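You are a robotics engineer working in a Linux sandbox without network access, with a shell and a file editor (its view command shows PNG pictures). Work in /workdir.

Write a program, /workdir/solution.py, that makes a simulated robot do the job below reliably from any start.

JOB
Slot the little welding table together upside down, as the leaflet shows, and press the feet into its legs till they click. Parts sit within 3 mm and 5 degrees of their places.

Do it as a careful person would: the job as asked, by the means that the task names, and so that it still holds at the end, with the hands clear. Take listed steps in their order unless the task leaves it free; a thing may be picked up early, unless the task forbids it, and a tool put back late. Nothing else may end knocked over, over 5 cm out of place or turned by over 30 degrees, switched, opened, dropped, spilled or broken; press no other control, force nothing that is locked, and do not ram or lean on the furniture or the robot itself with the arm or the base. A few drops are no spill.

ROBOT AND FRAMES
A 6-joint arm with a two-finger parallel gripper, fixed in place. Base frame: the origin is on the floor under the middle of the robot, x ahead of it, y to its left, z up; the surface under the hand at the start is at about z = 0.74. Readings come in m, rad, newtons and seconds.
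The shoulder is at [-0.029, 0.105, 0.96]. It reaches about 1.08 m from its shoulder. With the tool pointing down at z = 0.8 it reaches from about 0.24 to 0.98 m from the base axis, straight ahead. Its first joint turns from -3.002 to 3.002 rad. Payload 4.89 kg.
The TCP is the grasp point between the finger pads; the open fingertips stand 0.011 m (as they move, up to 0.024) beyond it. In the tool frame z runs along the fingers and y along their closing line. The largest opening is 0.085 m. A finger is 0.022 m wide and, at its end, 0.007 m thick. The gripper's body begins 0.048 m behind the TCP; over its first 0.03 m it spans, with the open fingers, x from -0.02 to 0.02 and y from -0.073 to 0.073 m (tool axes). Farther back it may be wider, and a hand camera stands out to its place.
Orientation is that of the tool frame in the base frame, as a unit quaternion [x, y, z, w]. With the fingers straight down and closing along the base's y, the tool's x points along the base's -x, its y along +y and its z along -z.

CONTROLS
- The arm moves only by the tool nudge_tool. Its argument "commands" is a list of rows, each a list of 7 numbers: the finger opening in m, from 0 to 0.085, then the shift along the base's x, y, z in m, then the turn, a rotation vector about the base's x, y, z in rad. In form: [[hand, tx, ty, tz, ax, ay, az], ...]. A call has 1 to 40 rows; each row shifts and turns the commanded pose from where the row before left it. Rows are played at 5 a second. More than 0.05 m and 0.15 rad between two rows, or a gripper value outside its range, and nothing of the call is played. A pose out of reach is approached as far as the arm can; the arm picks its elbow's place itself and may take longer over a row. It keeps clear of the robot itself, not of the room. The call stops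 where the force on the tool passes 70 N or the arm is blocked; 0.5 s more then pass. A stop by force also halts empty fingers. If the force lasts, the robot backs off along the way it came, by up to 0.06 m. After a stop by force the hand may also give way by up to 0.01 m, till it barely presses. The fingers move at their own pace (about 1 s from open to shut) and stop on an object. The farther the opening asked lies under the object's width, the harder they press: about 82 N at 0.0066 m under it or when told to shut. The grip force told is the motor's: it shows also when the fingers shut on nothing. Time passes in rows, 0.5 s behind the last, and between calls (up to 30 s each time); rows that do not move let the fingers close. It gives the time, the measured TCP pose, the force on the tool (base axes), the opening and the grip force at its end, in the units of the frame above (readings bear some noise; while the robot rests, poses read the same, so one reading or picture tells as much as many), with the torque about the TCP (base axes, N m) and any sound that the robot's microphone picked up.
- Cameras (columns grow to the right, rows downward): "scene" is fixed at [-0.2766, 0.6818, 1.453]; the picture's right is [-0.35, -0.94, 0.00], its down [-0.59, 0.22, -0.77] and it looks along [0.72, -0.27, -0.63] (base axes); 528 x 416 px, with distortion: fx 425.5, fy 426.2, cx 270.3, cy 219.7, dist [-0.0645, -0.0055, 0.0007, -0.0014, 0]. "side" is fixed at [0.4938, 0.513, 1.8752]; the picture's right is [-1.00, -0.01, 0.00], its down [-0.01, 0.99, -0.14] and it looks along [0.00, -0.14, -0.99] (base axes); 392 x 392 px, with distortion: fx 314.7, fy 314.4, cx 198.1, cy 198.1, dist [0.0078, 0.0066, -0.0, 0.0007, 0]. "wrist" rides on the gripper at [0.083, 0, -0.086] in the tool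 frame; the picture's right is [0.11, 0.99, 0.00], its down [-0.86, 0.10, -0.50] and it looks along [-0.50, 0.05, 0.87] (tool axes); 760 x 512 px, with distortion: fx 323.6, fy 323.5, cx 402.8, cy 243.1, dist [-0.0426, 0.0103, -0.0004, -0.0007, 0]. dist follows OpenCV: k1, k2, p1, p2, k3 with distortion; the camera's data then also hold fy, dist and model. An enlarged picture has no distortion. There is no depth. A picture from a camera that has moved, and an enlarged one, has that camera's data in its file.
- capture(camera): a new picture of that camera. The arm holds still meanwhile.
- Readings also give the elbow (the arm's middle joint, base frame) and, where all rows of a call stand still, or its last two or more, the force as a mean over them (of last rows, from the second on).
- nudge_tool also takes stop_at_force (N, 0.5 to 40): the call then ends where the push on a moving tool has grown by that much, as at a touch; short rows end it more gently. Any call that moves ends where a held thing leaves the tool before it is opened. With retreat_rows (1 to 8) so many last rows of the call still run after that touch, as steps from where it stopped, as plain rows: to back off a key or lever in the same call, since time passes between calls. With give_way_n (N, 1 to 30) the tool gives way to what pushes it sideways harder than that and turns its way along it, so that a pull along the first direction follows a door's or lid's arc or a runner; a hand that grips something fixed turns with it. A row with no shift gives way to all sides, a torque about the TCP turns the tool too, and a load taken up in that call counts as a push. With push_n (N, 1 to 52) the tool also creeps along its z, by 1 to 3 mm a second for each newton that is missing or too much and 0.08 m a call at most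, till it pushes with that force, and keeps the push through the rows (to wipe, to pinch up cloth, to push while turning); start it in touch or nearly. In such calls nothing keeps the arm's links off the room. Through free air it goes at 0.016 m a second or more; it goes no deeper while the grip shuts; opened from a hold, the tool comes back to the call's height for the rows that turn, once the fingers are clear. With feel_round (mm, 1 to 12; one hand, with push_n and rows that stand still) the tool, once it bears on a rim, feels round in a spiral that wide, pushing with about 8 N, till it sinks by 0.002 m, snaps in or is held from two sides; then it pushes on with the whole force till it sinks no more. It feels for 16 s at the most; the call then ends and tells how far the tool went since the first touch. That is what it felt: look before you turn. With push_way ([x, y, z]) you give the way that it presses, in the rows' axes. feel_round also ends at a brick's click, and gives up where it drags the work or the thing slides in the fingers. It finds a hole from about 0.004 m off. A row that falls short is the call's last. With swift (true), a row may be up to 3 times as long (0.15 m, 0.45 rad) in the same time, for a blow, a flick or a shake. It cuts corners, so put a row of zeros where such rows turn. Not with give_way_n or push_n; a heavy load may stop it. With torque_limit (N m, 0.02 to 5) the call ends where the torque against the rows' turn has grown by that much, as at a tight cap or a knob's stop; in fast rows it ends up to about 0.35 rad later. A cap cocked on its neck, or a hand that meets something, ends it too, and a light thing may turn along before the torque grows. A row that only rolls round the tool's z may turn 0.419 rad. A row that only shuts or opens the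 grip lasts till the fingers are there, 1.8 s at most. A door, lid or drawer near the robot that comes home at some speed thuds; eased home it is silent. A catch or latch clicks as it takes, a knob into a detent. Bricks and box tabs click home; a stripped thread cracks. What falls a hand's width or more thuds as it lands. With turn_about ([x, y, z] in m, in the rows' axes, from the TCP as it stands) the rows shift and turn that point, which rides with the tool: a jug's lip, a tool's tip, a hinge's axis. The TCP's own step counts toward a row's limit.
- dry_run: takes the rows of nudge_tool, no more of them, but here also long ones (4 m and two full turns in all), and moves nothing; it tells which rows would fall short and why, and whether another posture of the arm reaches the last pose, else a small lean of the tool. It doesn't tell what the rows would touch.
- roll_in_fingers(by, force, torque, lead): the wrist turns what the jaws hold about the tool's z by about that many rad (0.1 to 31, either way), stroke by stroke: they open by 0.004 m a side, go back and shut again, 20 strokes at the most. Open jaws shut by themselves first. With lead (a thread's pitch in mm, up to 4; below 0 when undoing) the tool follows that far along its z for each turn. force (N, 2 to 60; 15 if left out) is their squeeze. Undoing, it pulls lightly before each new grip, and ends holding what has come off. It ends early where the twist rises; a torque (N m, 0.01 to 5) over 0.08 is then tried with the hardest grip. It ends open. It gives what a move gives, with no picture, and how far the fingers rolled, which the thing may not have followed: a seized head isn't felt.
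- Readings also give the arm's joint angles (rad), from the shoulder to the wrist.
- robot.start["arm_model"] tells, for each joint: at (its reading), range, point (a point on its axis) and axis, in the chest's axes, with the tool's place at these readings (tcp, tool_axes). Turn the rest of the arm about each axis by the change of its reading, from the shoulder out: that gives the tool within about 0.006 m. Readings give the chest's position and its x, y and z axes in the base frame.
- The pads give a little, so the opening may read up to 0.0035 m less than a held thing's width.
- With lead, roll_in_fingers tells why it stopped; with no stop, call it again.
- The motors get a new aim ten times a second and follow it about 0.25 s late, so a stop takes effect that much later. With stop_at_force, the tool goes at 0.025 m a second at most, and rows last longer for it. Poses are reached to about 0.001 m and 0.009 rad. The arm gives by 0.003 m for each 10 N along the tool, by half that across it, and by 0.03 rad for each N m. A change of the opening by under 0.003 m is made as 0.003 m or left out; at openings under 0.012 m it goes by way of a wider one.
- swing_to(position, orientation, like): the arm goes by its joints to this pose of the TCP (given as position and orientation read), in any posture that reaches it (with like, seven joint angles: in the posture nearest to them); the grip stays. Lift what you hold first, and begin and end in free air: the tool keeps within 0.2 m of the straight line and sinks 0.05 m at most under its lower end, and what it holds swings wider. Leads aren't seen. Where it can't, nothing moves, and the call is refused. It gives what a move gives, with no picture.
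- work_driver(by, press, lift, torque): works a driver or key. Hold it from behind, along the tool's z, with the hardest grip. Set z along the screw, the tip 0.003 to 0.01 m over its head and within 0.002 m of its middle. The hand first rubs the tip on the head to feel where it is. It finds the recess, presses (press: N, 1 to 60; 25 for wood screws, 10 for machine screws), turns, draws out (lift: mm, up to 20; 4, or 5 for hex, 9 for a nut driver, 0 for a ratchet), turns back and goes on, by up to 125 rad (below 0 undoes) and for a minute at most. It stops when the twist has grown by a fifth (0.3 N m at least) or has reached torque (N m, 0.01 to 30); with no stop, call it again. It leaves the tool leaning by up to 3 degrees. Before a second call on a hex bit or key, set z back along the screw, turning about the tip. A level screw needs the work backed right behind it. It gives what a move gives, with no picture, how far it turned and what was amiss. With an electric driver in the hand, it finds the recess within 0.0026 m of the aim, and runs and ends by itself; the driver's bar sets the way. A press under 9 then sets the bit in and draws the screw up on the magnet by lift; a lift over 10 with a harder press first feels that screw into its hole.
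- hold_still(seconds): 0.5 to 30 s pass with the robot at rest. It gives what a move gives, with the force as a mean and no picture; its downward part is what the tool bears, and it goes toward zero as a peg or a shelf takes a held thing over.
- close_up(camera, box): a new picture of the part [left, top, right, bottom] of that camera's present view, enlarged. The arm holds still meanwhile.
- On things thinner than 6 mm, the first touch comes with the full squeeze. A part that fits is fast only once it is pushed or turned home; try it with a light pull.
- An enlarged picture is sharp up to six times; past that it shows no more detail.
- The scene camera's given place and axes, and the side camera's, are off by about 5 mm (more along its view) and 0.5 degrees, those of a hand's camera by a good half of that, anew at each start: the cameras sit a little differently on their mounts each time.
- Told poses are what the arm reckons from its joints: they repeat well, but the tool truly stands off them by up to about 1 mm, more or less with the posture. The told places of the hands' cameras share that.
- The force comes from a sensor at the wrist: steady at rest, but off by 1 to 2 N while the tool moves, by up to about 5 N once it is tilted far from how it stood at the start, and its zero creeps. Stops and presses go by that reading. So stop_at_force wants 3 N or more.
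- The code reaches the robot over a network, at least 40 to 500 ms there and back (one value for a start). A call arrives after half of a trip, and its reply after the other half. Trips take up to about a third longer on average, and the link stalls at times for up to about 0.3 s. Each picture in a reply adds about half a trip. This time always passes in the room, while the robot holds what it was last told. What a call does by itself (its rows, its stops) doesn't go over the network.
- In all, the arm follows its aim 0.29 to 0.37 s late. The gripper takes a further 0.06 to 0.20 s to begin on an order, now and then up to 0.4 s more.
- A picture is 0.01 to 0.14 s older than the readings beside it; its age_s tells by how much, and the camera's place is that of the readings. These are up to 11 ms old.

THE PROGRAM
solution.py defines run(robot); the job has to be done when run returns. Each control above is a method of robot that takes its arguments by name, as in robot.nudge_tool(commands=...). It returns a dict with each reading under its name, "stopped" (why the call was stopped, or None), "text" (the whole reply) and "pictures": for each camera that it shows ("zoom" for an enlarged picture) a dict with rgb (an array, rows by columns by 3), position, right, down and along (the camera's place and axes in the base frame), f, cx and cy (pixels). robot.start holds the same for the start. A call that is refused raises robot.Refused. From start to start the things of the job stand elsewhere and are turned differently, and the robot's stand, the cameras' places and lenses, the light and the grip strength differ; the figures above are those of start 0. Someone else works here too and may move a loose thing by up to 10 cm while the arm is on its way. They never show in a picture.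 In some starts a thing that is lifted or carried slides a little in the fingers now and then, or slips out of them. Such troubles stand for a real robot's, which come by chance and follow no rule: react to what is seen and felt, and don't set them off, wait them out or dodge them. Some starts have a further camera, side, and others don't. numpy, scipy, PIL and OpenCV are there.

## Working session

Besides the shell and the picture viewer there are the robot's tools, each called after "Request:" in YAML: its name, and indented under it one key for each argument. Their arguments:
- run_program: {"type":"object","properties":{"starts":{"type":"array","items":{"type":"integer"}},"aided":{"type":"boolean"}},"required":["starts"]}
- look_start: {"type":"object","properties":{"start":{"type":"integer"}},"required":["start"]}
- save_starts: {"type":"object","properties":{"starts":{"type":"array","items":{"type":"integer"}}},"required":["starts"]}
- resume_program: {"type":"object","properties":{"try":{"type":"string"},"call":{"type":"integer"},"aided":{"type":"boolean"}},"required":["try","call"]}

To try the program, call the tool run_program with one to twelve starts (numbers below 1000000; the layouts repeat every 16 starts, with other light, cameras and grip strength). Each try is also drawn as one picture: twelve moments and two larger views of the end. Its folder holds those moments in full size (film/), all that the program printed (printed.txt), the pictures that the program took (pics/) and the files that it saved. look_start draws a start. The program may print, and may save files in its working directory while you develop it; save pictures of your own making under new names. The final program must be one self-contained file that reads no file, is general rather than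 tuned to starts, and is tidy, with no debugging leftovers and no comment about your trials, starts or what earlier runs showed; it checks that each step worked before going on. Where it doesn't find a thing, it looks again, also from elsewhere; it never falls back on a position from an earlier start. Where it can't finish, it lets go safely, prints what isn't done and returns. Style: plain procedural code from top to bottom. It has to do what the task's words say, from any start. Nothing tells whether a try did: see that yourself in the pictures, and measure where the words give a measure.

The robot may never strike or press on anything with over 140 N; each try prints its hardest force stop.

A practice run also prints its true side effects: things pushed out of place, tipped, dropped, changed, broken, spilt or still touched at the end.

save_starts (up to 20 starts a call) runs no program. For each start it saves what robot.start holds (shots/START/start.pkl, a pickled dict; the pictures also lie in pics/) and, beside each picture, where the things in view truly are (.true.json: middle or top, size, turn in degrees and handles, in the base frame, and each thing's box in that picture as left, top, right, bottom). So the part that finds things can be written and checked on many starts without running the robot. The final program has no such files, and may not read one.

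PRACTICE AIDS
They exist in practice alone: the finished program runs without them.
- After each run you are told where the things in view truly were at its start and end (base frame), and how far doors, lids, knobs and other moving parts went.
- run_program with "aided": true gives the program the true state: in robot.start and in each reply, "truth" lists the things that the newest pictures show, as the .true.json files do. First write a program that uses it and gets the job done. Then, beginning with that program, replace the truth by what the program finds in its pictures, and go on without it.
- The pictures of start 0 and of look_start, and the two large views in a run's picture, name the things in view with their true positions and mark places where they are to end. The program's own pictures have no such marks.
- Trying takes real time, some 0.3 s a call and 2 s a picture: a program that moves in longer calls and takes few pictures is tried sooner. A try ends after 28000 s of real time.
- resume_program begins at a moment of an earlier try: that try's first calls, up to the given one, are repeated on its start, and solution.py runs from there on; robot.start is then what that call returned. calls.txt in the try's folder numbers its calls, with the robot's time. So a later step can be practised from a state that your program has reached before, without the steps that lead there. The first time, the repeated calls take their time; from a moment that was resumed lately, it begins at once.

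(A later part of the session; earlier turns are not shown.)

```bash
cd /workdir && ls -la . dev && cat dev/p1.py
```

```text
.:
total 96
drwxr-xr-x  8 agent agent  4096 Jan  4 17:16 .
drwxr-xr-x 22 root  root   4096 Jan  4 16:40 ..
drwxr-xr-x  2 agent agent  4096 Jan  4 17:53 __pycache__
drwxr-xr-x  2 agent agent  4096 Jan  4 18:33 dev
drwxr-xr-x  2 agent agent  4096 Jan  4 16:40 pics
drwxr-xr-x 36 agent agent  4096 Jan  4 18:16 runs
drwxr-xr-x 30 agent agent  4096 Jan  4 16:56 shots
-rw-r--r--  1 agent agent 60054 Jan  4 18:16 solution.py
drwxr-xr-x  3 agent agent  4096 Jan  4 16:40 start0

dev:
total 18864
drwxr-xr-x 2 agent agent    4096 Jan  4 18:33 .
drwxr-xr-x 8 agent agent    4096 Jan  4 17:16 ..
-rw-r--r-- 1 agent agent 3584235 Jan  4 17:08 a.png
-rw-r--r-- 1 agent agent 1611949 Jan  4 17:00 b.png
-rw-r--r-- 1 agent agent    2344 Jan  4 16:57 base.py
-rw-r--r-- 1 agent agent    2232 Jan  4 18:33 hook.py
-rw-r--r-- 1 agent agent     153 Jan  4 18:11 lg.sh
-rw-r--r-- 1 agent agent    1891 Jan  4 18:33 lib.py
-rw-r--r-- 1 agent agent  124600 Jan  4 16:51 m_lay.png
-rw-r--r-- 1 agent agent 4594189 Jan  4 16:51 m_scene.png
-rw-r--r-- 1 agent agent 5419075 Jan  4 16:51 m_side.png
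-rw-r--r-- 1 agent agent 3788052 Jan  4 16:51 m_wrist.png
-rw-r--r-- 1 agent agent      96 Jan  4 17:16 mk.sh
-rw-r--r-- 1 agent agent     929 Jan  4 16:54 mont.py
-rw-r--r-- 1 agent agent   29005 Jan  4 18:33 p1.py
-rw-r--r-- 1 agent agent    9109 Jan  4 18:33 p2.py
-rw-r--r-- 1 agent agent   12997 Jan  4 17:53 p3.py
-rw-r--r-- 1 agent agent    1392 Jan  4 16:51 plot.py
-rw-r--r-- 1 agent agent    1234 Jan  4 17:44 res.py
-rw-r--r-- 1 agent agent    1536 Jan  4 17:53 sm.py
-rw-r--r-- 1 agent agent     910 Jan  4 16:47 summ.py
-rw-r--r-- 1 agent agent   23739 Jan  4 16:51 summ.txt
-rw-r--r-- 1 agent agent    1914 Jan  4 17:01 t1.py
-rw-r--r-- 1 agent agent    3164 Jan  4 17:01 t2.py
-rw-r--r-- 1 agent agent    1364 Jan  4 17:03 t3.py
-rw-r--r-- 1 agent agent    1731 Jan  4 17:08 t4.py
-rw-r--r-- 1 agent agent    1056 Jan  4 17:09 t5.py
-rw-r--r-- 1 agent agent     962 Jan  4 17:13 t6.py
-rw-r--r-- 1 agent agent    1268 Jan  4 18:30 t7.py
-rw-r--r-- 1 agent agent     854 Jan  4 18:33 t8.py
-rw-r--r-- 1 agent agent     153 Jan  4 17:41 tl.sh
-rw-r--r-- 1 agent agent     996 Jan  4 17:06 x1.py
-rw-r--r-- 1 agent agent     718 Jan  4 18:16 x2.py
"""Slot the little welding table together upside down and press its feet home.

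The order is the leaflet's: long ribs into the plate, cross ribs into the long
ribs, legs into the corner pockets, feet into the legs.  Parts are found by
fitting their edges to pictures of the wrist camera, which is first calibrated
on the plate.  Poses are 4 x 4 matrices in the base frame.  A part's frame lies
in the middle of its top face, with z up and x along its length.
"""
from types import SimpleNamespace

import cv2
import numpy as np
from scipy import fft
from scipy.optimize import least_squares
from scipy.spatial.transform import Rotation

MM = 0.001
UP = np.array([0.0, 0.0, 1.0])
ROUGH_BENCH_HEIGHT = 0.74
WIDE_OPEN = 0.085
FINGER_PLAY = 0.011


class Trouble(Exception):
    """A step could not be done."""


# ---------------------------------------------------------------- geometry

def pose(shift=(0, 0, 0), turn=(0, 0, 0)):
    frame = np.eye(4)
    frame[:3, :3] = cv2.Rodrigues(np.array(turn, float))[0]
    frame[:3, 3] = shift
    return frame


def spin(angle):
    return pose(turn=(0, 0, angle))


def apply(frame, points):
    return np.asarray(points) @ frame[:3, :3].T + frame[:3, 3]


def inverse(frame):
    return np.linalg.inv(frame)


def unit(vector):
    return vector / np.maximum(np.linalg.norm(vector, axis=-1, keepdims=True), 1e-12)


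def raised(frame, height):
    return pose(UP * height) @ frame


def turned_about(frame, point, turn):
    return pose(point, turn) @ pose(-np.asarray(point)) @ frame


def turn_between(start, end):
    return Rotation.from_matrix(end[:3, :3] @ start[:3, :3].T).as_rotvec()


def distance(one, other):
    return np.linalg.norm(one[:3, 3] - other[:3, 3])


def blend(start, end, share):
    shift = (end[:3, 3] - start[:3, 3]) * share
    return pose(shift) @ turned_about(start, start[:3, 3], turn_between(start, end) * share)


def heading(vector):
    return np.arctan2(vector[1], vector[0])


def wrap(angle, period=2 * np.pi):
    return (angle + period / 2) % period - period / 2


def frame_from_axes(origin, axes):
    return pose(origin, Rotation.from_matrix(np.array(axes).T).as_rotvec())


def corners(box):
    return np.array([[x, y, z] for x in box[0] for y in box[1] for z in box[2]])


# ---------------------------------------------------------------- shapes
# Sizes are the kit's proportions in mm; its true scale is measured on the plate.
# An edge piece holds its two ends and the normals of the two faces that meet there.

def edge(start, end, pieces, normals=(UP, 0 * UP), trim=0.06):
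    stops = np.linspace(trim, 1 - trim, pieces + 1)[:, None]
    points = (np.array(start) * (1 - stops) + np.array(end) * stops) * MM
    return [[a, b, *normals] for a, b in zip(points[:-1], points[1:])]


def moved_edges(frame, edges, scale=1.0):
    return np.hstack([apply(frame, edges[:, :2] * scale), edges[:, 2:] @ frame[:3, :3].T])


def rectangle(left, right, near, far, piece):
    ring = np.array([(left, near, 0), (right, near, 0), (right, far, 0), (left, far, 0)])
    edges = []
    for start, end in zip(ring, np.roll(ring, -1, 0)):
        length = np.linalg.norm(end - start)
        edges += edge(start, end, max(1, round(length / piece)), trim=min(0.15, 2 / length))
    return edges


def circle(centre, radius, pieces, slopes=((0, 1), (0, 0))):
    edges = []
    for angle in np.arange(pieces) * 2 * np.pi / pieces:
        out = spin(angle)[:3, 0]
        middle, half = centre + radius * out, np.cross(UP, out) * radius * 0.08
        edges += edge(middle - half, middle + half, 1, [a * out + b * UP for a, b in slopes], 0)
    return edges


def plate_edges():
    edges = rectangle(-122, 122, -92, 92, 18)
    for x in (-45, 45):
        for y in (-76, -46, 46, 76):
            edges += rectangle(x - 10.2, x + 10.2, y - 2.2, y + 2.2, 7)
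    for x in (-50, 0, 50):
        for y in (-25, 25):
            edges += circle((x, y, 0), 7.9, 12)
    return edges


def rib_edges(stretches):
    """The stretches of a rib's top face; their short ends are repeated to give them weight."""
    edges = sum((rectangle(left, right, -2, 2, 9) for left, right in stretches), [])
    ends = [piece for piece in edges if abs(piece[0][0] - piece[1][0]) < 1e-6]
    return edges + ends * (12 // len(ends))


def notch(x, mouth, inward):
    return [(x - 4.3, mouth), (x - 2.3, mouth + 3 * inward), (x - 2.3, -16),
            (x + 2.3, -16), (x + 2.3, mouth + 3 * inward), (x + 4.3, mouth)]


def rib_body(half):
    """All edges of a rib, from the right half of its profile, taken clockwise."""
    ring = np.insert(np.vstack([half, np.flipud(half) * (-1, 1)]), 1, 0, axis=1)
    edges, across = [], np.array([0, 1.0, 0])
    for start, end in zip(ring, np.roll(ring, -1, 0)):
        length, out = np.linalg.norm(end - start), unit(np.cross(end - start, across))
        for face in (across, -across):
            edges += edge(start + 2 * face, end + 2 * face, round(length / 9), (out, face))
    return edges


def leg_edges():
    edges = rectangle(-10.5, 10.5, -10.5, 10.5, 5)
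    edges += [[start - 0.11 * UP, end - 0.11 * UP, -UP, 0 * UP] for start, end, _, _ in edges]
    for angle in np.arange(4) * np.pi / 2:
        out, side = spin(angle)[:3, :2].T
        start, end = 12.5 * out - 10 * side, 12.5 * out + 10 * side
        edges += edge(start, end, 4, (UP, out))
        edges += edge(start - 109.5 * UP, end - 109.5 * UP, 3, (-UP, out))
        for bend in np.radians([0, 22.5, 45, 67.5, 90]):
            top = 10 * (out + side) + 2.5 * spin(angle + bend)[:3, 0]
            faces = [spin(angle + np.clip(bend + d, 0, np.pi / 2))[:3, 0] for d in (-0.2, 0.2)]
            edges += edge(top, top - 110 * UP, 8, faces)
    return edges


def foot_edges():
    bevel = (0.77, 0.64)
    edges = circle((0, 0, 0), 12, 24, ((0, 1), bevel))
    edges += circle((0, 0, -3), 14.45, 24, (bevel, (1, 0)))
    edges += circle((0, 0, -14), 14.45, 24, ((1, 0), (0, -1)))
    edges += circle((0, 0, -23), 8.8, 16, ((0.3, -0.95), (0, 0)))
    for angle in np.arange(24) * np.pi / 12:
        rim, faces = 14.45 * spin(angle)[:3, 0], [spin(angle + d)[:3, 0] for d in (-0.131, 0.131)]
        edges += edge(rim - 3 * UP, rim - 14 * UP, 2, faces)
    return edges


def shape(name, edges, size, symmetry, top, grip=(0, 0), depth=0, tilt=0.0, sweep=0.0, body=None):
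    """A kind of part.

    top: height of its top face over the bench while it is loose.
    grip: depth of the gripped spot under its top, and of the fingertips beyond that spot.
    depth: how far it goes into its seat.
    tilt, sweep: how it is tipped and slid to find a seat that has no lead-in.
    body: its edges as seen from any side, where these differ from those seen from above.
    """
    box = np.array([[-size[0] / 2, size[0] / 2], [-size[1] / 2, size[1] / 2], [-size[2], 0]])
    return SimpleNamespace(name=name, edges=np.array(edges), box=box * MM, width=size[1] * MM,
                           symmetry=symmetry, top=top * MM, grip=np.array(grip) * MM,
                           depth=depth * MM, tilt=tilt, sweep=sweep * MM, body=np.array(body or edges))


LONG_RIB_TOP = [(-116, -110.3), (-101.7, -80.3), (-71.7, 71.7), (80.3, 101.7), (110.3, 116)]
LONG_RIB_SIDE = notch(76, 0, -1) + notch(106, 0, -1) + [
    (116, 0), (118, -3), (118, -32), (55, -32), (55, -39.5), (35, -39.5), (35, -32)]
CROSS_RIB_SIDE = [(88, 0), (88, -29), (86, -32)] + notch(76, -32, 1)[::-1] + notch(46, -32, 1)[::-1]

PLATE = shape("plate", plate_edges(), (244, 184, 8), 2, 8)
LONG_RIB = shape("long rib", rib_edges(LONG_RIB_TOP), (236, 4, 39.5), 2, 45, (11, 11), 7.5, 0.2, 1.8,
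                 body=rib_body(LONG_RIB_SIDE))
CROSS_RIB = shape("cross rib", rib_edges([(-88, 88)]), (176, 4, 32), 2, 45, (11, 11), 32,
                  body=rib_body(CROSS_RIB_SIDE))
LEG = shape("leg", leg_edges(), (25, 25, 110), 4, 110, (18, 14), 32, 0.09, 3.5)
FOOT = shape("foot", foot_edges(), (29, 29, 23), 24, 23, (8.5, 5.5), 9)
KINDS = (LONG_RIB, CROSS_RIB, LEG, FOOT)


def fingertip_reach(opening):
    """How far the fingertips stand beyond the TCP; they swing back as they open."""
    return np.sqrt(0.057 ** 2 - (opening / 2 - 0.005) ** 2) - 0.0325


def hand_boxes(opening):
    """The hand in the tool frame: fingers and their links, then body and cameras."""
    gap, tip = opening / 2 / MM, fingertip_reach(opening) / MM
    finger = [[(-11, 11), (gap, gap + 7), (tip - 38, tip)],
              [(-8, 8), (gap + 7, gap + 13.5), (tip - 44, tip - 6)],
              [(-19, 19), (gap, gap + 32), (tip - 62, tip - 42)],
              [(-19, 19), (gap / 2, 50 + gap / 2), (-60, tip - 62)],
              [(-19, 19), (0, 63 + gap / 4), (-95, -55)]]
    mirrored = [[x, (-y[1], -y[0]), z] for x, y, z in finger]
    body = [[(-38, 38), (-38, 38), (-200, -95)],
            [(58, 102), (-22, 22), (-125, -78)],
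            [(-58, -33), (-14, 14), (-125, -83)]]
    return np.array(finger + mirrored + body) * MM


# ---------------------------------------------------------------- the arm

def camera_frame(picture):
    return frame_from_axes(picture["position"], [picture[k] for k in ("right", "down", "along")])


def connect(robot):
    """Collect the arm's measures and its present state."""
    start, model = robot.start, robot.start["arm_model"]
    chest = frame_from_axes(start["chest position"], start["chest axes"])
    tool = chest @ frame_from_axes(model["tcp"], model["tool_axes"])
    points, hinge = apply(chest, model["point"]), chest[:3, :3] @ model["axis"][1]
    span = [np.linalg.norm(np.cross(points[b] - points[a], hinge)) for a, b in ((1, 3), (3, 4))]
    wrist = apply(inverse(tool), points[5])
    camera = start["pictures"]["wrist"]
    return SimpleNamespace(
        robot=robot, reading=start, aim=tool, opening=WIDE_OPEN, camera=camera, heard="",
        mount=inverse(tool) @ camera_frame(camera), mount_error=np.eye(4),
        shoulder=points[0], upper=span[0], fore=span[1], aside=(points[5] - points[0]) @ hinge,
        wrist_link=np.hypot(*wrist[:2]), hand_length=-wrist[2],
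        roll_limit=model["range"][6][1] - 0.06)


def measured(arm):
    return pose(arm.reading["position"], Rotation.from_quat(arm.reading["orientation"]).as_rotvec())


def outward(arm, point):
    return unit((point - arm.shoulder) * [1, 1, 0])


def posture(arm, tool):
    """For a tool pose: the reach to spare, the last joint's angle and points along the arm."""
    wrist = tool[:3, 3] - arm.hand_length * tool[:3, 2] - arm.shoulder
    swing = heading(wrist) - np.arcsin(min(1, arm.aside / np.hypot(*wrist[:2])))
    hinge = spin(swing)[:3, 1]
    back = unit(np.cross(hinge, tool[:3, 2]))
    knuckle = wrist + arm.wrist_link * back
    end = knuckle - arm.aside * hinge
    length = np.linalg.norm(end)
    along = (length ** 2 + arm.upper ** 2 - arm.fore ** 2) / (2 * length)
    rise = np.sqrt(max(arm.upper ** 2 - along ** 2, 0))
    elbow = (along * end + rise * np.cross(end, hinge)) / length
    roll = np.arctan2(-back @ tool[:3, 1], back @ tool[:3, 0])
    links = [np.linspace(a, b, 8) for a, b in ((wrist, knuckle), (knuckle, end), (end, elbow))]
    return arm.upper + arm.fore - length - 0.008, roll, np.vstack(links) + arm.shoulder


def reachable(arm, tool):
    spare, roll, _ = posture(arm, tool)
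    return 0 < spare < 0.55 and abs(roll) < arm.roll_limit


def leaned(arm, tool, angle):
    """The tool turned about its TCP so that the fingers point away from the robot."""
    return turned_about(tool, tool[:3, 3], np.cross(outward(arm, tool[:3, 3]), UP) * angle)


def within_reach(arm, tool):
    for angle in np.arange(0, 0.9, 0.02):
        if posture(arm, leaned(arm, tool, angle))[0] > 0:
            break
    return leaned(arm, tool, angle)


def fingers_down(point, yaw):
    return pose(point, (0, 0, yaw)) @ pose(turn=(np.pi, 0, 0))


def move(arm, goals, step=0.045, rest=0, **options):
    """Go straight from goal to goal.  Tells whether the arm got through without a stop."""
    path = [arm.aim]
    for goal in goals:
        start = path[-1]
        rows = max(distance(start, goal) / step, np.linalg.norm(turn_between(start, goal)) / 0.14)
        path += [blend(start, goal, share) for share in np.linspace(0, 1, int(rows) + 2)[1:]]
    path += [path[-1]] * rest
    for first in range(0, len(path) - 1, 40):
        part = path[first:first + 41]
        rows = [[arm.opening, *(b[:3, 3] - a[:3, 3]), *turn_between(a, b)]
                for a, b in zip(part[:-1], part[1:])]
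        arm.reading = arm.robot.nudge_tool(commands=np.round(rows, 7).tolist(), **options)
        arm.aim = part[-1]
        arm.heard += str(arm.reading.get("heard", ""))
        if arm.reading["stopped"]:
< truncated lines 367-398 >
...((pose(turn=-lean) @ local)[:3, 0]) - roll)
        ends.append([heading(offset), np.hypot(*offset[:2]), offset[2], roll, *lean])
    change = np.abs(np.subtract(*ends))
    count = int(max(np.linalg.norm(change[:3]) / 0.04, (change[0] + change[3:].sum()) / 0.13))
    way = [within_reach(arm, pose(arm.shoulder, UP * swing) @ pose((radius, 0, z), lean)
                        @ fingers_down((0, 0, 0), np.pi - roll))
           for swing, radius, z, roll, *lean in np.linspace(*ends, count + 2)]
    climbs = [[within_reach(arm, raised(tool, z)) for z in np.arange(0.04, height - tool[2, 3], 0.04)]
              for tool in (arm.aim, goal)]
    return climbs[0] + way + climbs[1][::-1] + [goal]


# ---------------------------------------------------------------- pictures

def project(lens, frame, points):
    """Pixels of points in the base frame, for a camera at this frame."""
    local = (np.asarray(points) - frame[:3, 3]) @ frame[:3, :3]
    flat = local[..., :2] / np.maximum(local[..., 2:], 0.005)
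    if lens.get("dist") is not None:
        k1, k2, p1, p2, k3 = lens["dist"]
        square = np.minimum((flat ** 2).sum(-1, keepdims=True), 3.5)
        radial = 1 + square * (k1 + square * (k2 + square * k3))
        flat = flat * (radial + 2 * (flat @ [p2, p1])[..., None]) + square * [p2, p1]
    return flat * [lens["f"], lens.get("fy", lens["f"])] + [lens["cx"], lens["cy"]]


def paint(mask, view, points):
    pixels = np.clip(project(view.lens, view.frame, points), -5000, 5000)
    cv2.fillConvexPoly(mask, cv2.convexHull(np.round(pixels).astype(np.int32)), 1)


def make_view(arm, picture):
    told = camera_frame(picture)
    view = SimpleNamespace(
        lens=picture, told=told, frame=told @ arm.mount_error, tool=told @ inverse(arm.mount),
        image=cv2.GaussianBlur(picture["rgb"].astype(np.float32), (0, 0), 0.7))
    hand = np.zeros(view.image.shape[:2], np.uint8)
    for box in hand_boxes(arm.reading["grip_width"])[:10]:
        paint(hand, view, apply(view.tool, corners(box)))
    hand[[0, -1]] = hand[:, [0, -1]] = 1
    view.free = 1 - cv2.dilate(hand, np.ones((7, 7))).astype(np.float32)
    return view


def photograph(arm, points=None):
    """A picture of the wrist camera, enlarged on the given points."""
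    if points is None:
        return make_view(arm, arm.robot.capture(camera="wrist")["pictures"]["wrist"])
    size = np.array(arm.camera["rgb"].shape[1::-1])
    pixels = project(arm.camera, measured(arm) @ arm.mount @ arm.mount_error, points)
    low, high = np.clip(pixels.min(0), 0, size), np.clip(pixels.max(0), 0, size)
    half = size / 2 * np.clip(((high - low) / size).max(), 0.2, 0.9)
    middle = np.clip((low + high) / 2, half, size - half)
    box = [int(round(value)) for value in (*(middle - half), *(middle + half))]
    return make_view(arm, arm.robot.close_up(camera="wrist", box=box)["pictures"]["zoom"])


def disc(centre, radius):
    return np.array([centre + radius * spin(angle)[:3, 0] for angle in np.arange(0, 6.2, 0.39)])


def sample(image, pixels, method=cv2.INTER_LINEAR):
    flat = pixels.reshape(len(pixels), -1, 2).astype(np.float32)
    return cv2.remap(image, flat, None, method).reshape(pixels.shape[:-1] + image.shape[2:])


def ground_grid(centre, radius, cell):
    steps = np.arange(-radius, radius, cell)
    x, y = np.meshgrid(steps, steps)
    return np.dstack([x, y, 0 * x]) + centre


def edge_image(image, blur):
    """Edges as complex numbers: their doubled direction, and a strength of up to 1."""
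    rows, columns = np.gradient(cv2.GaussianBlur(np.log(image + 15), (0, 0), blur), axis=(0, 1))
    doubled = ((columns + 1j * rows) ** 2).mean(2)
    return doubled / (np.abs(doubled) + (0.024 / blur) ** 2)


def edge_field(views, grid):
    """The edges that the views show on a grid of points."""
    total, count = 0, 0
    for view in views:
        pixels = project(view.lens, view.frame, grid)
        weight = cv2.erode(sample(view.free, pixels, cv2.INTER_NEAREST), np.ones((5, 5)))
        total = total + weight * edge_image(sample(view.image, pixels), 0.8)
        count = count + (weight > 0)
    return (total / np.maximum(count, 1)).astype(np.complex64)


def match_outline(views, edges, scale, centre, radius, yaws, cell, count):
    """The level poses near centre at which the edges of a top face match best."""
    grid = ground_grid(centre, radius, cell)
    side = len(grid)
    size = fft.next_fast_len(side + int(np.abs(edges[:, :2, :2]).max() * 1.5 / cell))
    spectrum = fft.fft2(edge_field(views, grid), (size, size))
    best, best_yaw = np.zeros((side, side), np.float32), np.zeros((side, side))
    for yaw in yaws:
        ends = apply(spin(yaw), edges[:, :2]) * scale / cell
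        cells = np.round(-ends.mean(1)).astype(int) % size
        kernel = np.zeros((size, size), np.complex64)
        np.add.at(kernel, (cells[:, 1], cells[:, 0]), -np.exp(-2j * heading((ends[:, 1] - ends[:, 0]).T)))
        score = fft.ifft2(spectrum * fft.fft2(kernel)).real[:side, :side] / len(edges)
        best_yaw[score > best] = yaw
        best = np.maximum(best, score)
    peaks = np.argwhere((best == cv2.dilate(best, np.ones((9, 9)))) & (best > 0.15))
    peaks = sorted(map(tuple, peaks), key=lambda at: -best[at])[:count]
    return [(best[at], pose(grid[at], UP * best_yaw[at])) for at in peaks]


def in_sight(edges, cameras):
    """Which edge pieces show from these places, given in the part's frame."""
    normals = edges[:, 2:]
    facing = np.tensordot(cameras, normals, (-1, -1)) > (normals * edges[:, :1]).sum(2)
    rounded = (normals[:, 0] * normals[:, 1]).sum(1) > 0.9
    return np.where(rounded, facing[..., 0] != facing[..., 1], facing.any(-1))


def find_edges(view, edges, frame, scale, reach):
    """Look across each edge piece in sight, up to reach (m), for an edge in the picture."""
    ends = apply(frame, edges[:, :2] * scale)
    sight = view.frame[:3, 3] - ends.mean(1)
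    pixels = project(view.lens, view.frame, ends)
    shown = in_sight(edges, apply(inverse(frame), view.frame[:3, 3]) / scale)
    shown &= (sample(view.free, pixels) > 0.99).all(1)
    if not shown.any():
        return None
    middle, along = pixels[shown].mean(1), pixels[shown, 1] - pixels[shown, 0]
    normal = unit(along[:, ::-1] * [-1, 1])
    span = np.clip(np.ceil(reach * view.lens["f"] / np.linalg.norm(sight[shown], axis=1).mean()), 2, 60)
    offsets = np.arange(-span - 1, span + 1.1, 0.5)
    comb = (middle[:, None, None] + along[:, None, None] * np.linspace(-0.5, 0.5, 7)[:, None, None]
            + normal[:, None, None] * offsets[:, None])
    profile = sample(view.image, comb, cv2.INTER_CUBIC).mean(1)
    slope = np.linalg.norm(profile[:, 2:] - profile[:, :-2], axis=2)
    before, here, after = slope[:, :-2], slope[:, 1:-1], slope[:, 2:]
    contrast = here / (profile[:, 2:-2].mean(2) + 30)
    peak = (here >= before) & (here > after) & (contrast > 0.03)
    peak &= sample(view.free, comb[:, 3, 2:-2]) > 0.99
    merit = peak * np.sqrt(contrast) * np.exp(-(offsets[2:-2] / span) ** 2)
    at = np.arange(len(middle)), merit.argmax(1)
    bend = np.minimum(before[at] - 2 * here[at] + after[at], -1e-6)
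    offset = offsets[2:-2][at[1]] + 0.25 * (before[at] - after[at]) / bend
    found = merit[at] > 0
    return SimpleNamespace(view=view, points=edges[shown, :2].mean(1)[found], normal=normal[found],
                           pixels=(middle + normal * offset[:, None])[found], span=span,
                           shown=shown, matched=found & (np.abs(offset) < 1))


def edge_errors(hits, camera, frame, scale):
    """How far the found edges lie from the model's, with stray ones played down."""
    pixels = project(hits.view.lens, camera, apply(frame, hits.points * scale))
    error = ((pixels - hits.pixels) * hits.normal).sum(1) / (0.25 * hits.span)
    return np.sign(error) * np.sqrt(np.log1p(error ** 2))


def support(edges, seen):
    """The share of matched edges: lengthwise or crosswise, whichever is lower."""
    lengthwise = np.abs(edges[:, 1] - edges[:, 0]).argmax(1) == 0
    shares = []
    for group in (lengthwise, ~lengthwise):
        matched = [match for hits in seen for match in hits.matched[group[hits.shown]]]
        shares.append(sum(matched) / max(len(matched), 2))
    return min(shares)


def fit_pose(views, edges, frame, scale, spread, reaches):
    """Fit a part's pose to the pictures.  Gives it and the share of its edges that match.

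    spread tells how far it may be off: along and about its own three axes.
    """
    def placed(values):
        return frame @ pose(*(values * spread).reshape(2, 3))

    def look(reach):
        found = [find_edges(view, edges, placed(change), scale, reach) for view in views]
        return [hits for hits in found if hits]

    def errors(values):
        return np.concatenate([edge_errors(hits, hits.view.frame, placed(values), scale)
                               for hits in seen] + [values])

    change = np.zeros(6)
    for reach in reaches:
        seen = look(reach)
        change = least_squares(errors, change, max_nfev=12).x
    return placed(change), support(edges, look(0))


# ---------------------------------------------------------------- keeping clear

def lattice(box, spacing):
    axes = [np.linspace(low, high, int((high - low) / spacing) + 2) for low, high in box]
    points = corners(axes)
    return points[np.isclose(points[:, :, None], box).any((1, 2))]


def hand_balls(opening):
    """Balls (x, y, z, radius) that cover the hand, with a margin round all but the fingers."""
    balls = []
    for box in hand_boxes(opening):
        spacing, radius = (0.006, 0) if box[2, 1] > 0 else (0.015, 0.005)
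        balls.append(np.insert(lattice(box, spacing), 3, radius, axis=1))
    return np.vstack(balls)


def obstacles(bench, without=None):
    parts = [part for part in bench.loose + bench.placed if part is not without]
    return [(part.frame, part.kind.box * bench.scale) for part in parts] + bench.fixtures


def gaps(points, boxes):
    """How far each point lies from the nearest of the boxes."""
    nearest = np.ones(len(points))
    for frame, box in boxes:
        local = apply(inverse(frame), points)
        outside = np.maximum(np.maximum(box[:, 0] - local, local - box[:, 1]), 0)
        nearest = np.minimum(nearest, np.linalg.norm(outside, axis=1))
    return nearest


def clearance(arm, bench, tool, balls, boxes):
    """The room left round the hand and the arm at a tool pose."""
    links = posture(arm, tool)[2]
    points = np.vstack([apply(tool, balls[:, :3]), links])
    radii = np.r_[balls[:, 3], np.full(len(links), 0.07)]
    return (np.minimum(gaps(points, boxes), points[:, 2] - bench.height) - radii).min()


def travel(arm, bench, goal, held=None):
    """Go to a pose, high enough to pass over everything on the bench."""
    balls, boxes = hand_balls(arm.opening), obstacles(bench)
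    if held:
        load = apply(held.frame, lattice(held.kind.box * bench.scale, 0.015))
        balls = np.vstack([balls, np.insert(load, 3, 0, axis=1)])
    lowest = bench.height + 0.145 + balls[:, 2].max()
    for height in lowest + np.arange(0, 0.25, 0.03):
        way = route(arm, goal, height)
        if all(clearance(arm, bench, tool, balls, boxes) > 0.02
               for tool in way if tool[2, 3] > height - MM):
            break
    return glide(arm, way)


def viewpoint(arm, bench, target, away, roll=0.0, slant=0.0):
    """A tool pose from which the camera sees the target past the fingers."""
    ray, balls = pose(turn=(0, -0.17, 0))[:3, 2], hand_balls(arm.opening)
    upright = fingers_down(target, heading(-outward(arm, target)) - roll)
    for lean in np.arange(slant, 1.2, 0.05):
        for length in np.arange(away, 0.8, 0.02):
            tool = leaned(arm, upright, lean) @ pose(-arm.mount[:3, 3] - ray * length)
            if (tool[2, 3] > bench.height + 0.19
                    and clearance(arm, bench, tool, balls, obstacles(bench)) > 0.03):
                break
        if reachable(arm, tool):
            return tool
    return arm.aim


# ---------------------------------------------------------------- the plate

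def calibrate(arm, bench, views, reaches):
    """Fit the plate's pose, the kit's scale and the wrist camera's mount to the pictures."""
    spread = np.array([0.02, 0.02, 0.01, 0.002, 0.002, 0.1, 0.05] + [0.004] * 3 + [0.006] * 3)
    level, scale = pose(bench.plate[:3, 3], UP * heading(bench.plate[:3, 0])), bench.scale

    def unpack(values):
        values = values * spread
        return level @ pose(values[:3], values[3:6]), scale + values[6], pose(values[7:10], values[10:])

    def errors(values):
        plate, size, mount = unpack(values)
        return np.concatenate([edge_errors(hits, hits.view.told @ mount, plate, size)
                               for hits in seen] + [2 * values])

    change = np.r_[np.zeros(7), arm.mount_error[:3, 3], turn_between(np.eye(4), arm.mount_error)] / spread
    for reach in reaches:
        seen = [find_edges(view, PLATE.edges, bench.plate, bench.scale, reach) for view in views]
        seen = [hits for hits in seen if hits]
        change = least_squares(errors, change, max_nfev=20).x
        bench.plate, bench.scale, arm.mount_error = unpack(change)
        for view in views:
            view.frame = view.told @ arm.mount_error
    bench.height = bench.plate[2, 3] + PLATE.box[2, 0] * bench.scale
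    return sum(hits.matched.sum() for hits in seen) / (len(PLATE.edges) * len(views))


def find_plate(arm, bench):
    """Search from where the scene camera points outwards, and calibrate on the plate."""
    scene = arm.robot.start["pictures"]["scene"]
    focus = scene["position"] + scene["along"] * (ROUGH_BENCH_HEIGHT - scene["position"][2]) / scene["along"][2]
    for swing in (0, 0.35, -0.35, 0.8, -0.8, 1.3, -1.3):
        bench.height, arm.mount_error = ROUGH_BENCH_HEIGHT, np.eye(4)
        centre = apply(spin(swing), focus) + 0.008 * UP
        travel(arm, bench, viewpoint(arm, bench, centre, 0.5))
        views = [photograph(arm)]
        matches = [(score, scale, frame) for scale in np.arange(0.86, 1.15, 0.02)
                   for score, frame in match_outline(views, PLATE.edges, scale, centre, 0.38,
                                                     np.arange(0, np.pi, 0.03), 0.0025, 1)]
        if not matches:
            continue
        _, bench.scale, bench.plate = max(matches, key=lambda match: match[0])
        if calibrate(arm, bench, views, (0.006, 0.004, 0, 0)) < 0.35:
            continue
        for roll, slant in ((0, 0.45), (1.7, 0), (0, 0), (-1.7, 0)):
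            travel(arm, bench, viewpoint(arm, bench, bench.plate[:3, 3], 0.28, roll, slant))
            views.append(photograph(arm, apply(bench.plate, corners(PLATE.box * bench.scale * 1.1))))
            matched = calibrate(arm, bench, views, (0.008, 0.005, 0.003, 0.002, 0, 0))
        if matched > 0.55:
            return views
    raise Trouble("the plate was not found")
```

```bash
cd /workdir && sed -n 278,325p dev/p1.py; cat dev/p2.py
```

```text
    return arm.upper + arm.fore - length - 0.008, roll, np.vstack(links) + arm.shoulder


def reachable(arm, tool):
    spare, roll, _ = posture(arm, tool)
    return 0 < spare < 0.55 and abs(roll) < arm.roll_limit


def leaned(arm, tool, angle):
    """The tool turned about its TCP so that the fingers point away from the robot."""
    return turned_about(tool, tool[:3, 3], np.cross(outward(arm, tool[:3, 3]), UP) * angle)


def within_reach(arm, tool):
    for angle in np.arange(0, 0.9, 0.02):
        if posture(arm, leaned(arm, tool, angle))[0] > 0:
            break
    return leaned(arm, tool, angle)


def fingers_down(point, yaw):
    return pose(point, (0, 0, yaw)) @ pose(turn=(np.pi, 0, 0))


def move(arm, goals, step=0.045, rest=0, **options):
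    """Go straight from goal to goal.  Tells whether the arm got through without a stop."""
    path = [arm.aim]
    for goal in goals:
        start = path[-1]
        rows = max(distance(start, goal) / step, np.linalg.norm(turn_between(start, goal)) / 0.14)
        path += [blend(start, goal, share) for share in np.linspace(0, 1, int(rows) + 2)[1:]]
    path += [path[-1]] * rest
    for first in range(0, len(path) - 1, 40):
        part = path[first:first + 41]
        rows = [[arm.opening, *(b[:3, 3] - a[:3, 3]), *turn_between(a, b)]
                for a, b in zip(part[:-1], part[1:])]
        arm.reading = arm.robot.nudge_tool(commands=np.round(rows, 7).tolist(), **options)
        arm.aim = part[-1]
        arm.heard += str(arm.reading.get("heard", ""))
        if arm.reading["stopped"]:
            here = measured(arm)
            line = [blend(a, b, share) for a, b in zip(part[:-1], part[1:])
                    for share in np.linspace(0, 1, int(distance(a, b) / 0.0002) + 2)]
            arm.aim = min(line, key=lambda on: distance(on, here)
                          + 0.02 * np.abs(on - here)[:3, :3].max())
            return False
    return True



# ---------------------------------------------------------------- finding the parts

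def leaflet_sides(views, sheet):
    """How clearly two side edges show in the plane of the sheet, and where."""
    across, up = np.meshgrid(np.linspace(-0.26, 0.26, 261), np.arange(0.01, 0.22, 0.002))
    strength = edge_field(views, apply(sheet, np.dstack([0 * up, across, up]))).real.mean(0)
    sides = [np.argmax(strength * (across[0] * sign > 0.16)) for sign in (-1, 1)]
    return strength[sides].sum(), across[0, sides]


def find_leaflet(arm, bench, views):
    """The box that the leaning leaflet fills, found by its lower edge behind the plate."""
    ahead = outward(arm, bench.plate[:3, 3])
    centre = np.r_[bench.plate[:2, 3], bench.height] + 0.19 * ahead
    line = np.array(edge((0, -200, 0), (0, 200, 0), 80, trim=0))
    yaws = heading(ahead) + np.arange(-0.6, 0.6, 0.01)
    for _, frame in match_outline(views, line, 1, centre, 0.42, yaws, 0.002, 100):
        if np.linalg.norm(frame[:3, 3] - centre) < 0.22:
            sheet = max((frame @ pose(turn=(0, lean, 0)) for lean in np.arange(0.3, 0.7, 0.02)),
                        key=lambda sheet: leaflet_sides(views, sheet)[0])
            sides = leaflet_sides(views, sheet)[1] + (-0.005, 0.005)
            return [(sheet, np.array([(-0.005, 0.02), sides, (0, 0.78 * np.ptp(sides))]))]
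    return []


def colour_at(views, points):
    pixels = [project(view.lens, view.frame, points) for view in views]
    colours = np.vstack([sample(view.image, at)[sample(view.free, at) > 0.99]
                         for view, at in zip(views, pixels)])
    return np.median(colours, axis=0) + 1 if len(colours) else np.ones(3)


def right_colour(bench, views, kind, frame):
    """Legs are redder than the plate, feet darker; ribs are bare metal."""
    rim = apply(frame, disc(0 * UP, 0.0115 * bench.scale)[:16:4])
    colour = colour_at(views, rim) / bench.steel
    if kind is LEG:
        return colour[0] > 1.35 * colour[1]
    return kind is not FOOT or colour.max() < 0.75


def refine(bench, views, kind, frame):
    spread = np.array([0.003, 0.003, 0.001, 0, 0, 0.1])
    return fit_pose(views, kind.edges, frame, bench.scale, spread, (0.003, 0.0015, 0))


def overlaps(bench, part, others):
    spine = apply(part.frame, np.outer(np.linspace(*part.kind.box[0], 9), (0.8, 0, 0)))
    return gaps(spine, [(other.frame, other.kind.box * bench.scale) for other in others]).min() < 0.005


def find_parts(bench, views, kind, centre, radius, least):
    """Loose parts of a kind that stand near centre and match at least so well, the best first."""
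    centre = np.r_[centre[:2], bench.height + kind.top * bench.scale]
    outline = kind.edges[(kind.edges[:, :2, 2] > -0.004).all(1)]
    yaws = np.arange(0, 2 * np.pi / kind.symmetry, 0.0018 / kind.box[0, 1])
    candidates, parts = [], []
    for score, frame in match_outline(views, outline, bench.scale, centre, radius, yaws, 0.0012, 24):
        if score > least - 0.2 and right_colour(bench, views, kind, frame):
            frame, matched = refine(bench, views, kind, frame)
            candidates.append(SimpleNamespace(kind=kind, frame=frame, merit=(score + matched) / 2))
    others = bench.placed + [part for part in bench.loose if part.kind is not kind]
    for part in sorted(candidates, key=lambda part: -part.merit):
        if part.merit > least and not overlaps(bench, part, parts + others):
            parts.append(part)
    return parts


def masked(bench, view):
    """The view with the parts that are already known played down."""
    known = np.zeros(view.free.shape, np.uint8)
    for part in bench.loose + bench.placed:
        paint(known, view, apply(part.frame, corners(part.kind.box * bench.scale + (-MM, MM))))
    return SimpleNamespace(**{**vars(view), "free": view.free * (1 - np.float32(0.4) * known)})


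def best_outline(views, fields, edges, frames):
    """Of many poses, the one whose edges fall best on those of the pictures, and its score."""
    ends = np.einsum("nij,pkj->npki", frames[:, :3, :3], edges[:, :2], optimize=True)
    ends += frames[:, None, None, :3, 3]
    scores = 0
    for view, field in zip(views, fields):
        pixels = project(view.lens, view.frame, ends)
        along = (pixels[:, :, 1] - pixels[:, :, 0]) @ (1, 1j)
        shown = in_sight(edges, (inverse(frames) @ view.frame)[:, :3, 3])
        agreement = -(sample(field, pixels.mean(2)) @ (1, 1j) * along.conj() / (along + 1e-9)).real
        weight = shown * np.abs(along)
        scores = scores + (agreement * weight).sum(1) / (weight.sum(1) + 1) / len(views)
    return scores.max(), frames[scores.argmax()]


def jittered(frame, spread, random):
    changes = random.normal(size=(250, 6)) * spread * (random.random((250, 6)) < 0.5)
    frames = np.tile(np.eye(4), (251, 1, 1))
    frames[1:, :3, :3], frames[1:, :3, 3] = Rotation.from_rotvec(changes[:, 3:]).as_matrix(), changes[:, :3]
    return frame @ frames


def find_fallen(bench, views, kind, centre, radius):
    """A part that lies anyhow near centre, or None.

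    Its outlines in the first view give guesses; the other views tell their height and slope.
    """
    laid = pose(turn=(0, np.pi / 2 * (kind is LEG), 0)) @ pose(-kind.box.mean(1) * bench.scale)
    edges, half = moved_edges(laid, kind.body, bench.scale), np.ptp(kind.box, axis=1).max() / 2
    open_views = [masked(bench, view) for view in views]
    level, guesses = np.r_[centre[:2], bench.height + 0.02], []
    for roll in np.arange(12) * np.pi / 6:
        rolled = moved_edges(pose(turn=(roll, 0, 0)), edges)
        outline = rolled[in_sight(rolled, 10 * UP) & (np.abs(unit(rolled[:, 1] - rolled[:, 0])[:, 2]) < 0.9)]
        guesses += [(score, frame @ pose(turn=(roll, 0, 0))) for score, frame in match_outline(
            open_views[:1], outline, 1, level, radius, np.arange(0, np.pi, 0.003 / half), 0.0016, 8)]
    fields = [edge_image(view.image, 1.5) * view.free for view in open_views]
    fields = [np.dstack([field.real, field.imag]).astype(np.float32) for field in fields]
    random, parts = np.random.default_rng(0), []
    for _, guess in sorted(guesses, key=lambda guess: -guess[0])[:60]:
        ray, hinge = views[0].frame[:3, 3] - guess[:3, 3], np.cross(UP, guess[:3, 0])
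        frames = [pose(ray / ray[2] * rise) @ turned_about(guess, guess[:3, 3], hinge * np.arctan(dip / half))
                  for rise in np.arange(-0.018, 0.045, 0.004) for dip in np.linspace(-0.035, 0.035, 15)]
        score, frame = best_outline(views, fields, edges, np.array(frames))
        for size in (1, 1, 0.5, 0.25):
            spread = size * np.array([0.006, 0.003, 0.003, 0.25, 0.003 / half, 0.003 / half])
            score, frame = best_outline(views, fields, edges, jittered(frame, spread, random))
        frame, matched = fit_pose(views, edges, frame, 1, 3 * spread, (0.002, 0.001, 0))
        part = SimpleNamespace(kind=kind, frame=frame @ laid, merit=(score + matched) / 2, fallen=True)
        part.dbg = score, matched
        lowest = apply(frame, edges[:, 0])[:, 2].min()
        if lowest > bench.height - 0.004:
            parts.append(part)
    return sorted(parts, key=lambda part: -part.merit)


def remember(bench, parts):
    bench.loose = [part for part in bench.loose if not overlaps(bench, part, parts)] + parts


def missing(bench, kind):
    return 4 - sum(part.kind is kind for part in bench.loose + bench.placed)


def look_around(arm, bench, turn):
    """Wide pictures of the bench on both sides of the plate, from other places at each turn."""
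    ahead = outward(arm, bench.plate[:3, 3])
    aside, beyond = ((0.3, 0.03), (0.42, 0.18), (0.25, -0.12))[turn % 3]
    views = []
    for side in (-1, 0, 1):
        target = bench.plate[:3, 3] + side * aside * np.cross(UP, ahead) + beyond * ahead
        travel(arm, bench, viewpoint(arm, bench, target, 0.5 if side else 0.42))
        views.append(photograph(arm))
    return views


def look_closely(arm, bench, target):
    """Two enlarged pictures of a place, from different sides."""
    views = []
    for roll, slant in ((-0.5, 0.25), (0.5, 0)):
        travel(arm, bench, viewpoint(arm, bench, target, 0.32, roll, slant))
        views.append(photograph(arm, disc(target, 0.17)))
    return views


def survey(arm, bench, kinds):
    """Find all loose parts of these kinds afresh."""
    bench.loose = [part for part in bench.loose if not any(part.kind is kind for kind in kinds)]
    for turn in range(3):
        wide = look_around(arm, bench, turn)
        if not bench.fixtures:
            bench.fixtures = [(bench.plate, PLATE.box * bench.scale)] + find_leaflet(arm, bench, wide)
        for kind in kinds:
            for guess in find_parts(bench, wide, kind, bench.plate[:3, 3], 0.7, 0.45)[:8]:
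                if missing(bench, kind) > 0 and not overlaps(bench, guess, bench.loose):
                    views = look_closely(arm, bench, guess.frame[:3, 3])
                    remember(bench, find_parts(bench, views, kind, guess.frame[:3, 3], 0.2, 0.7))
        if all(missing(bench, kind) <= 0 for kind in kinds):
            break
```

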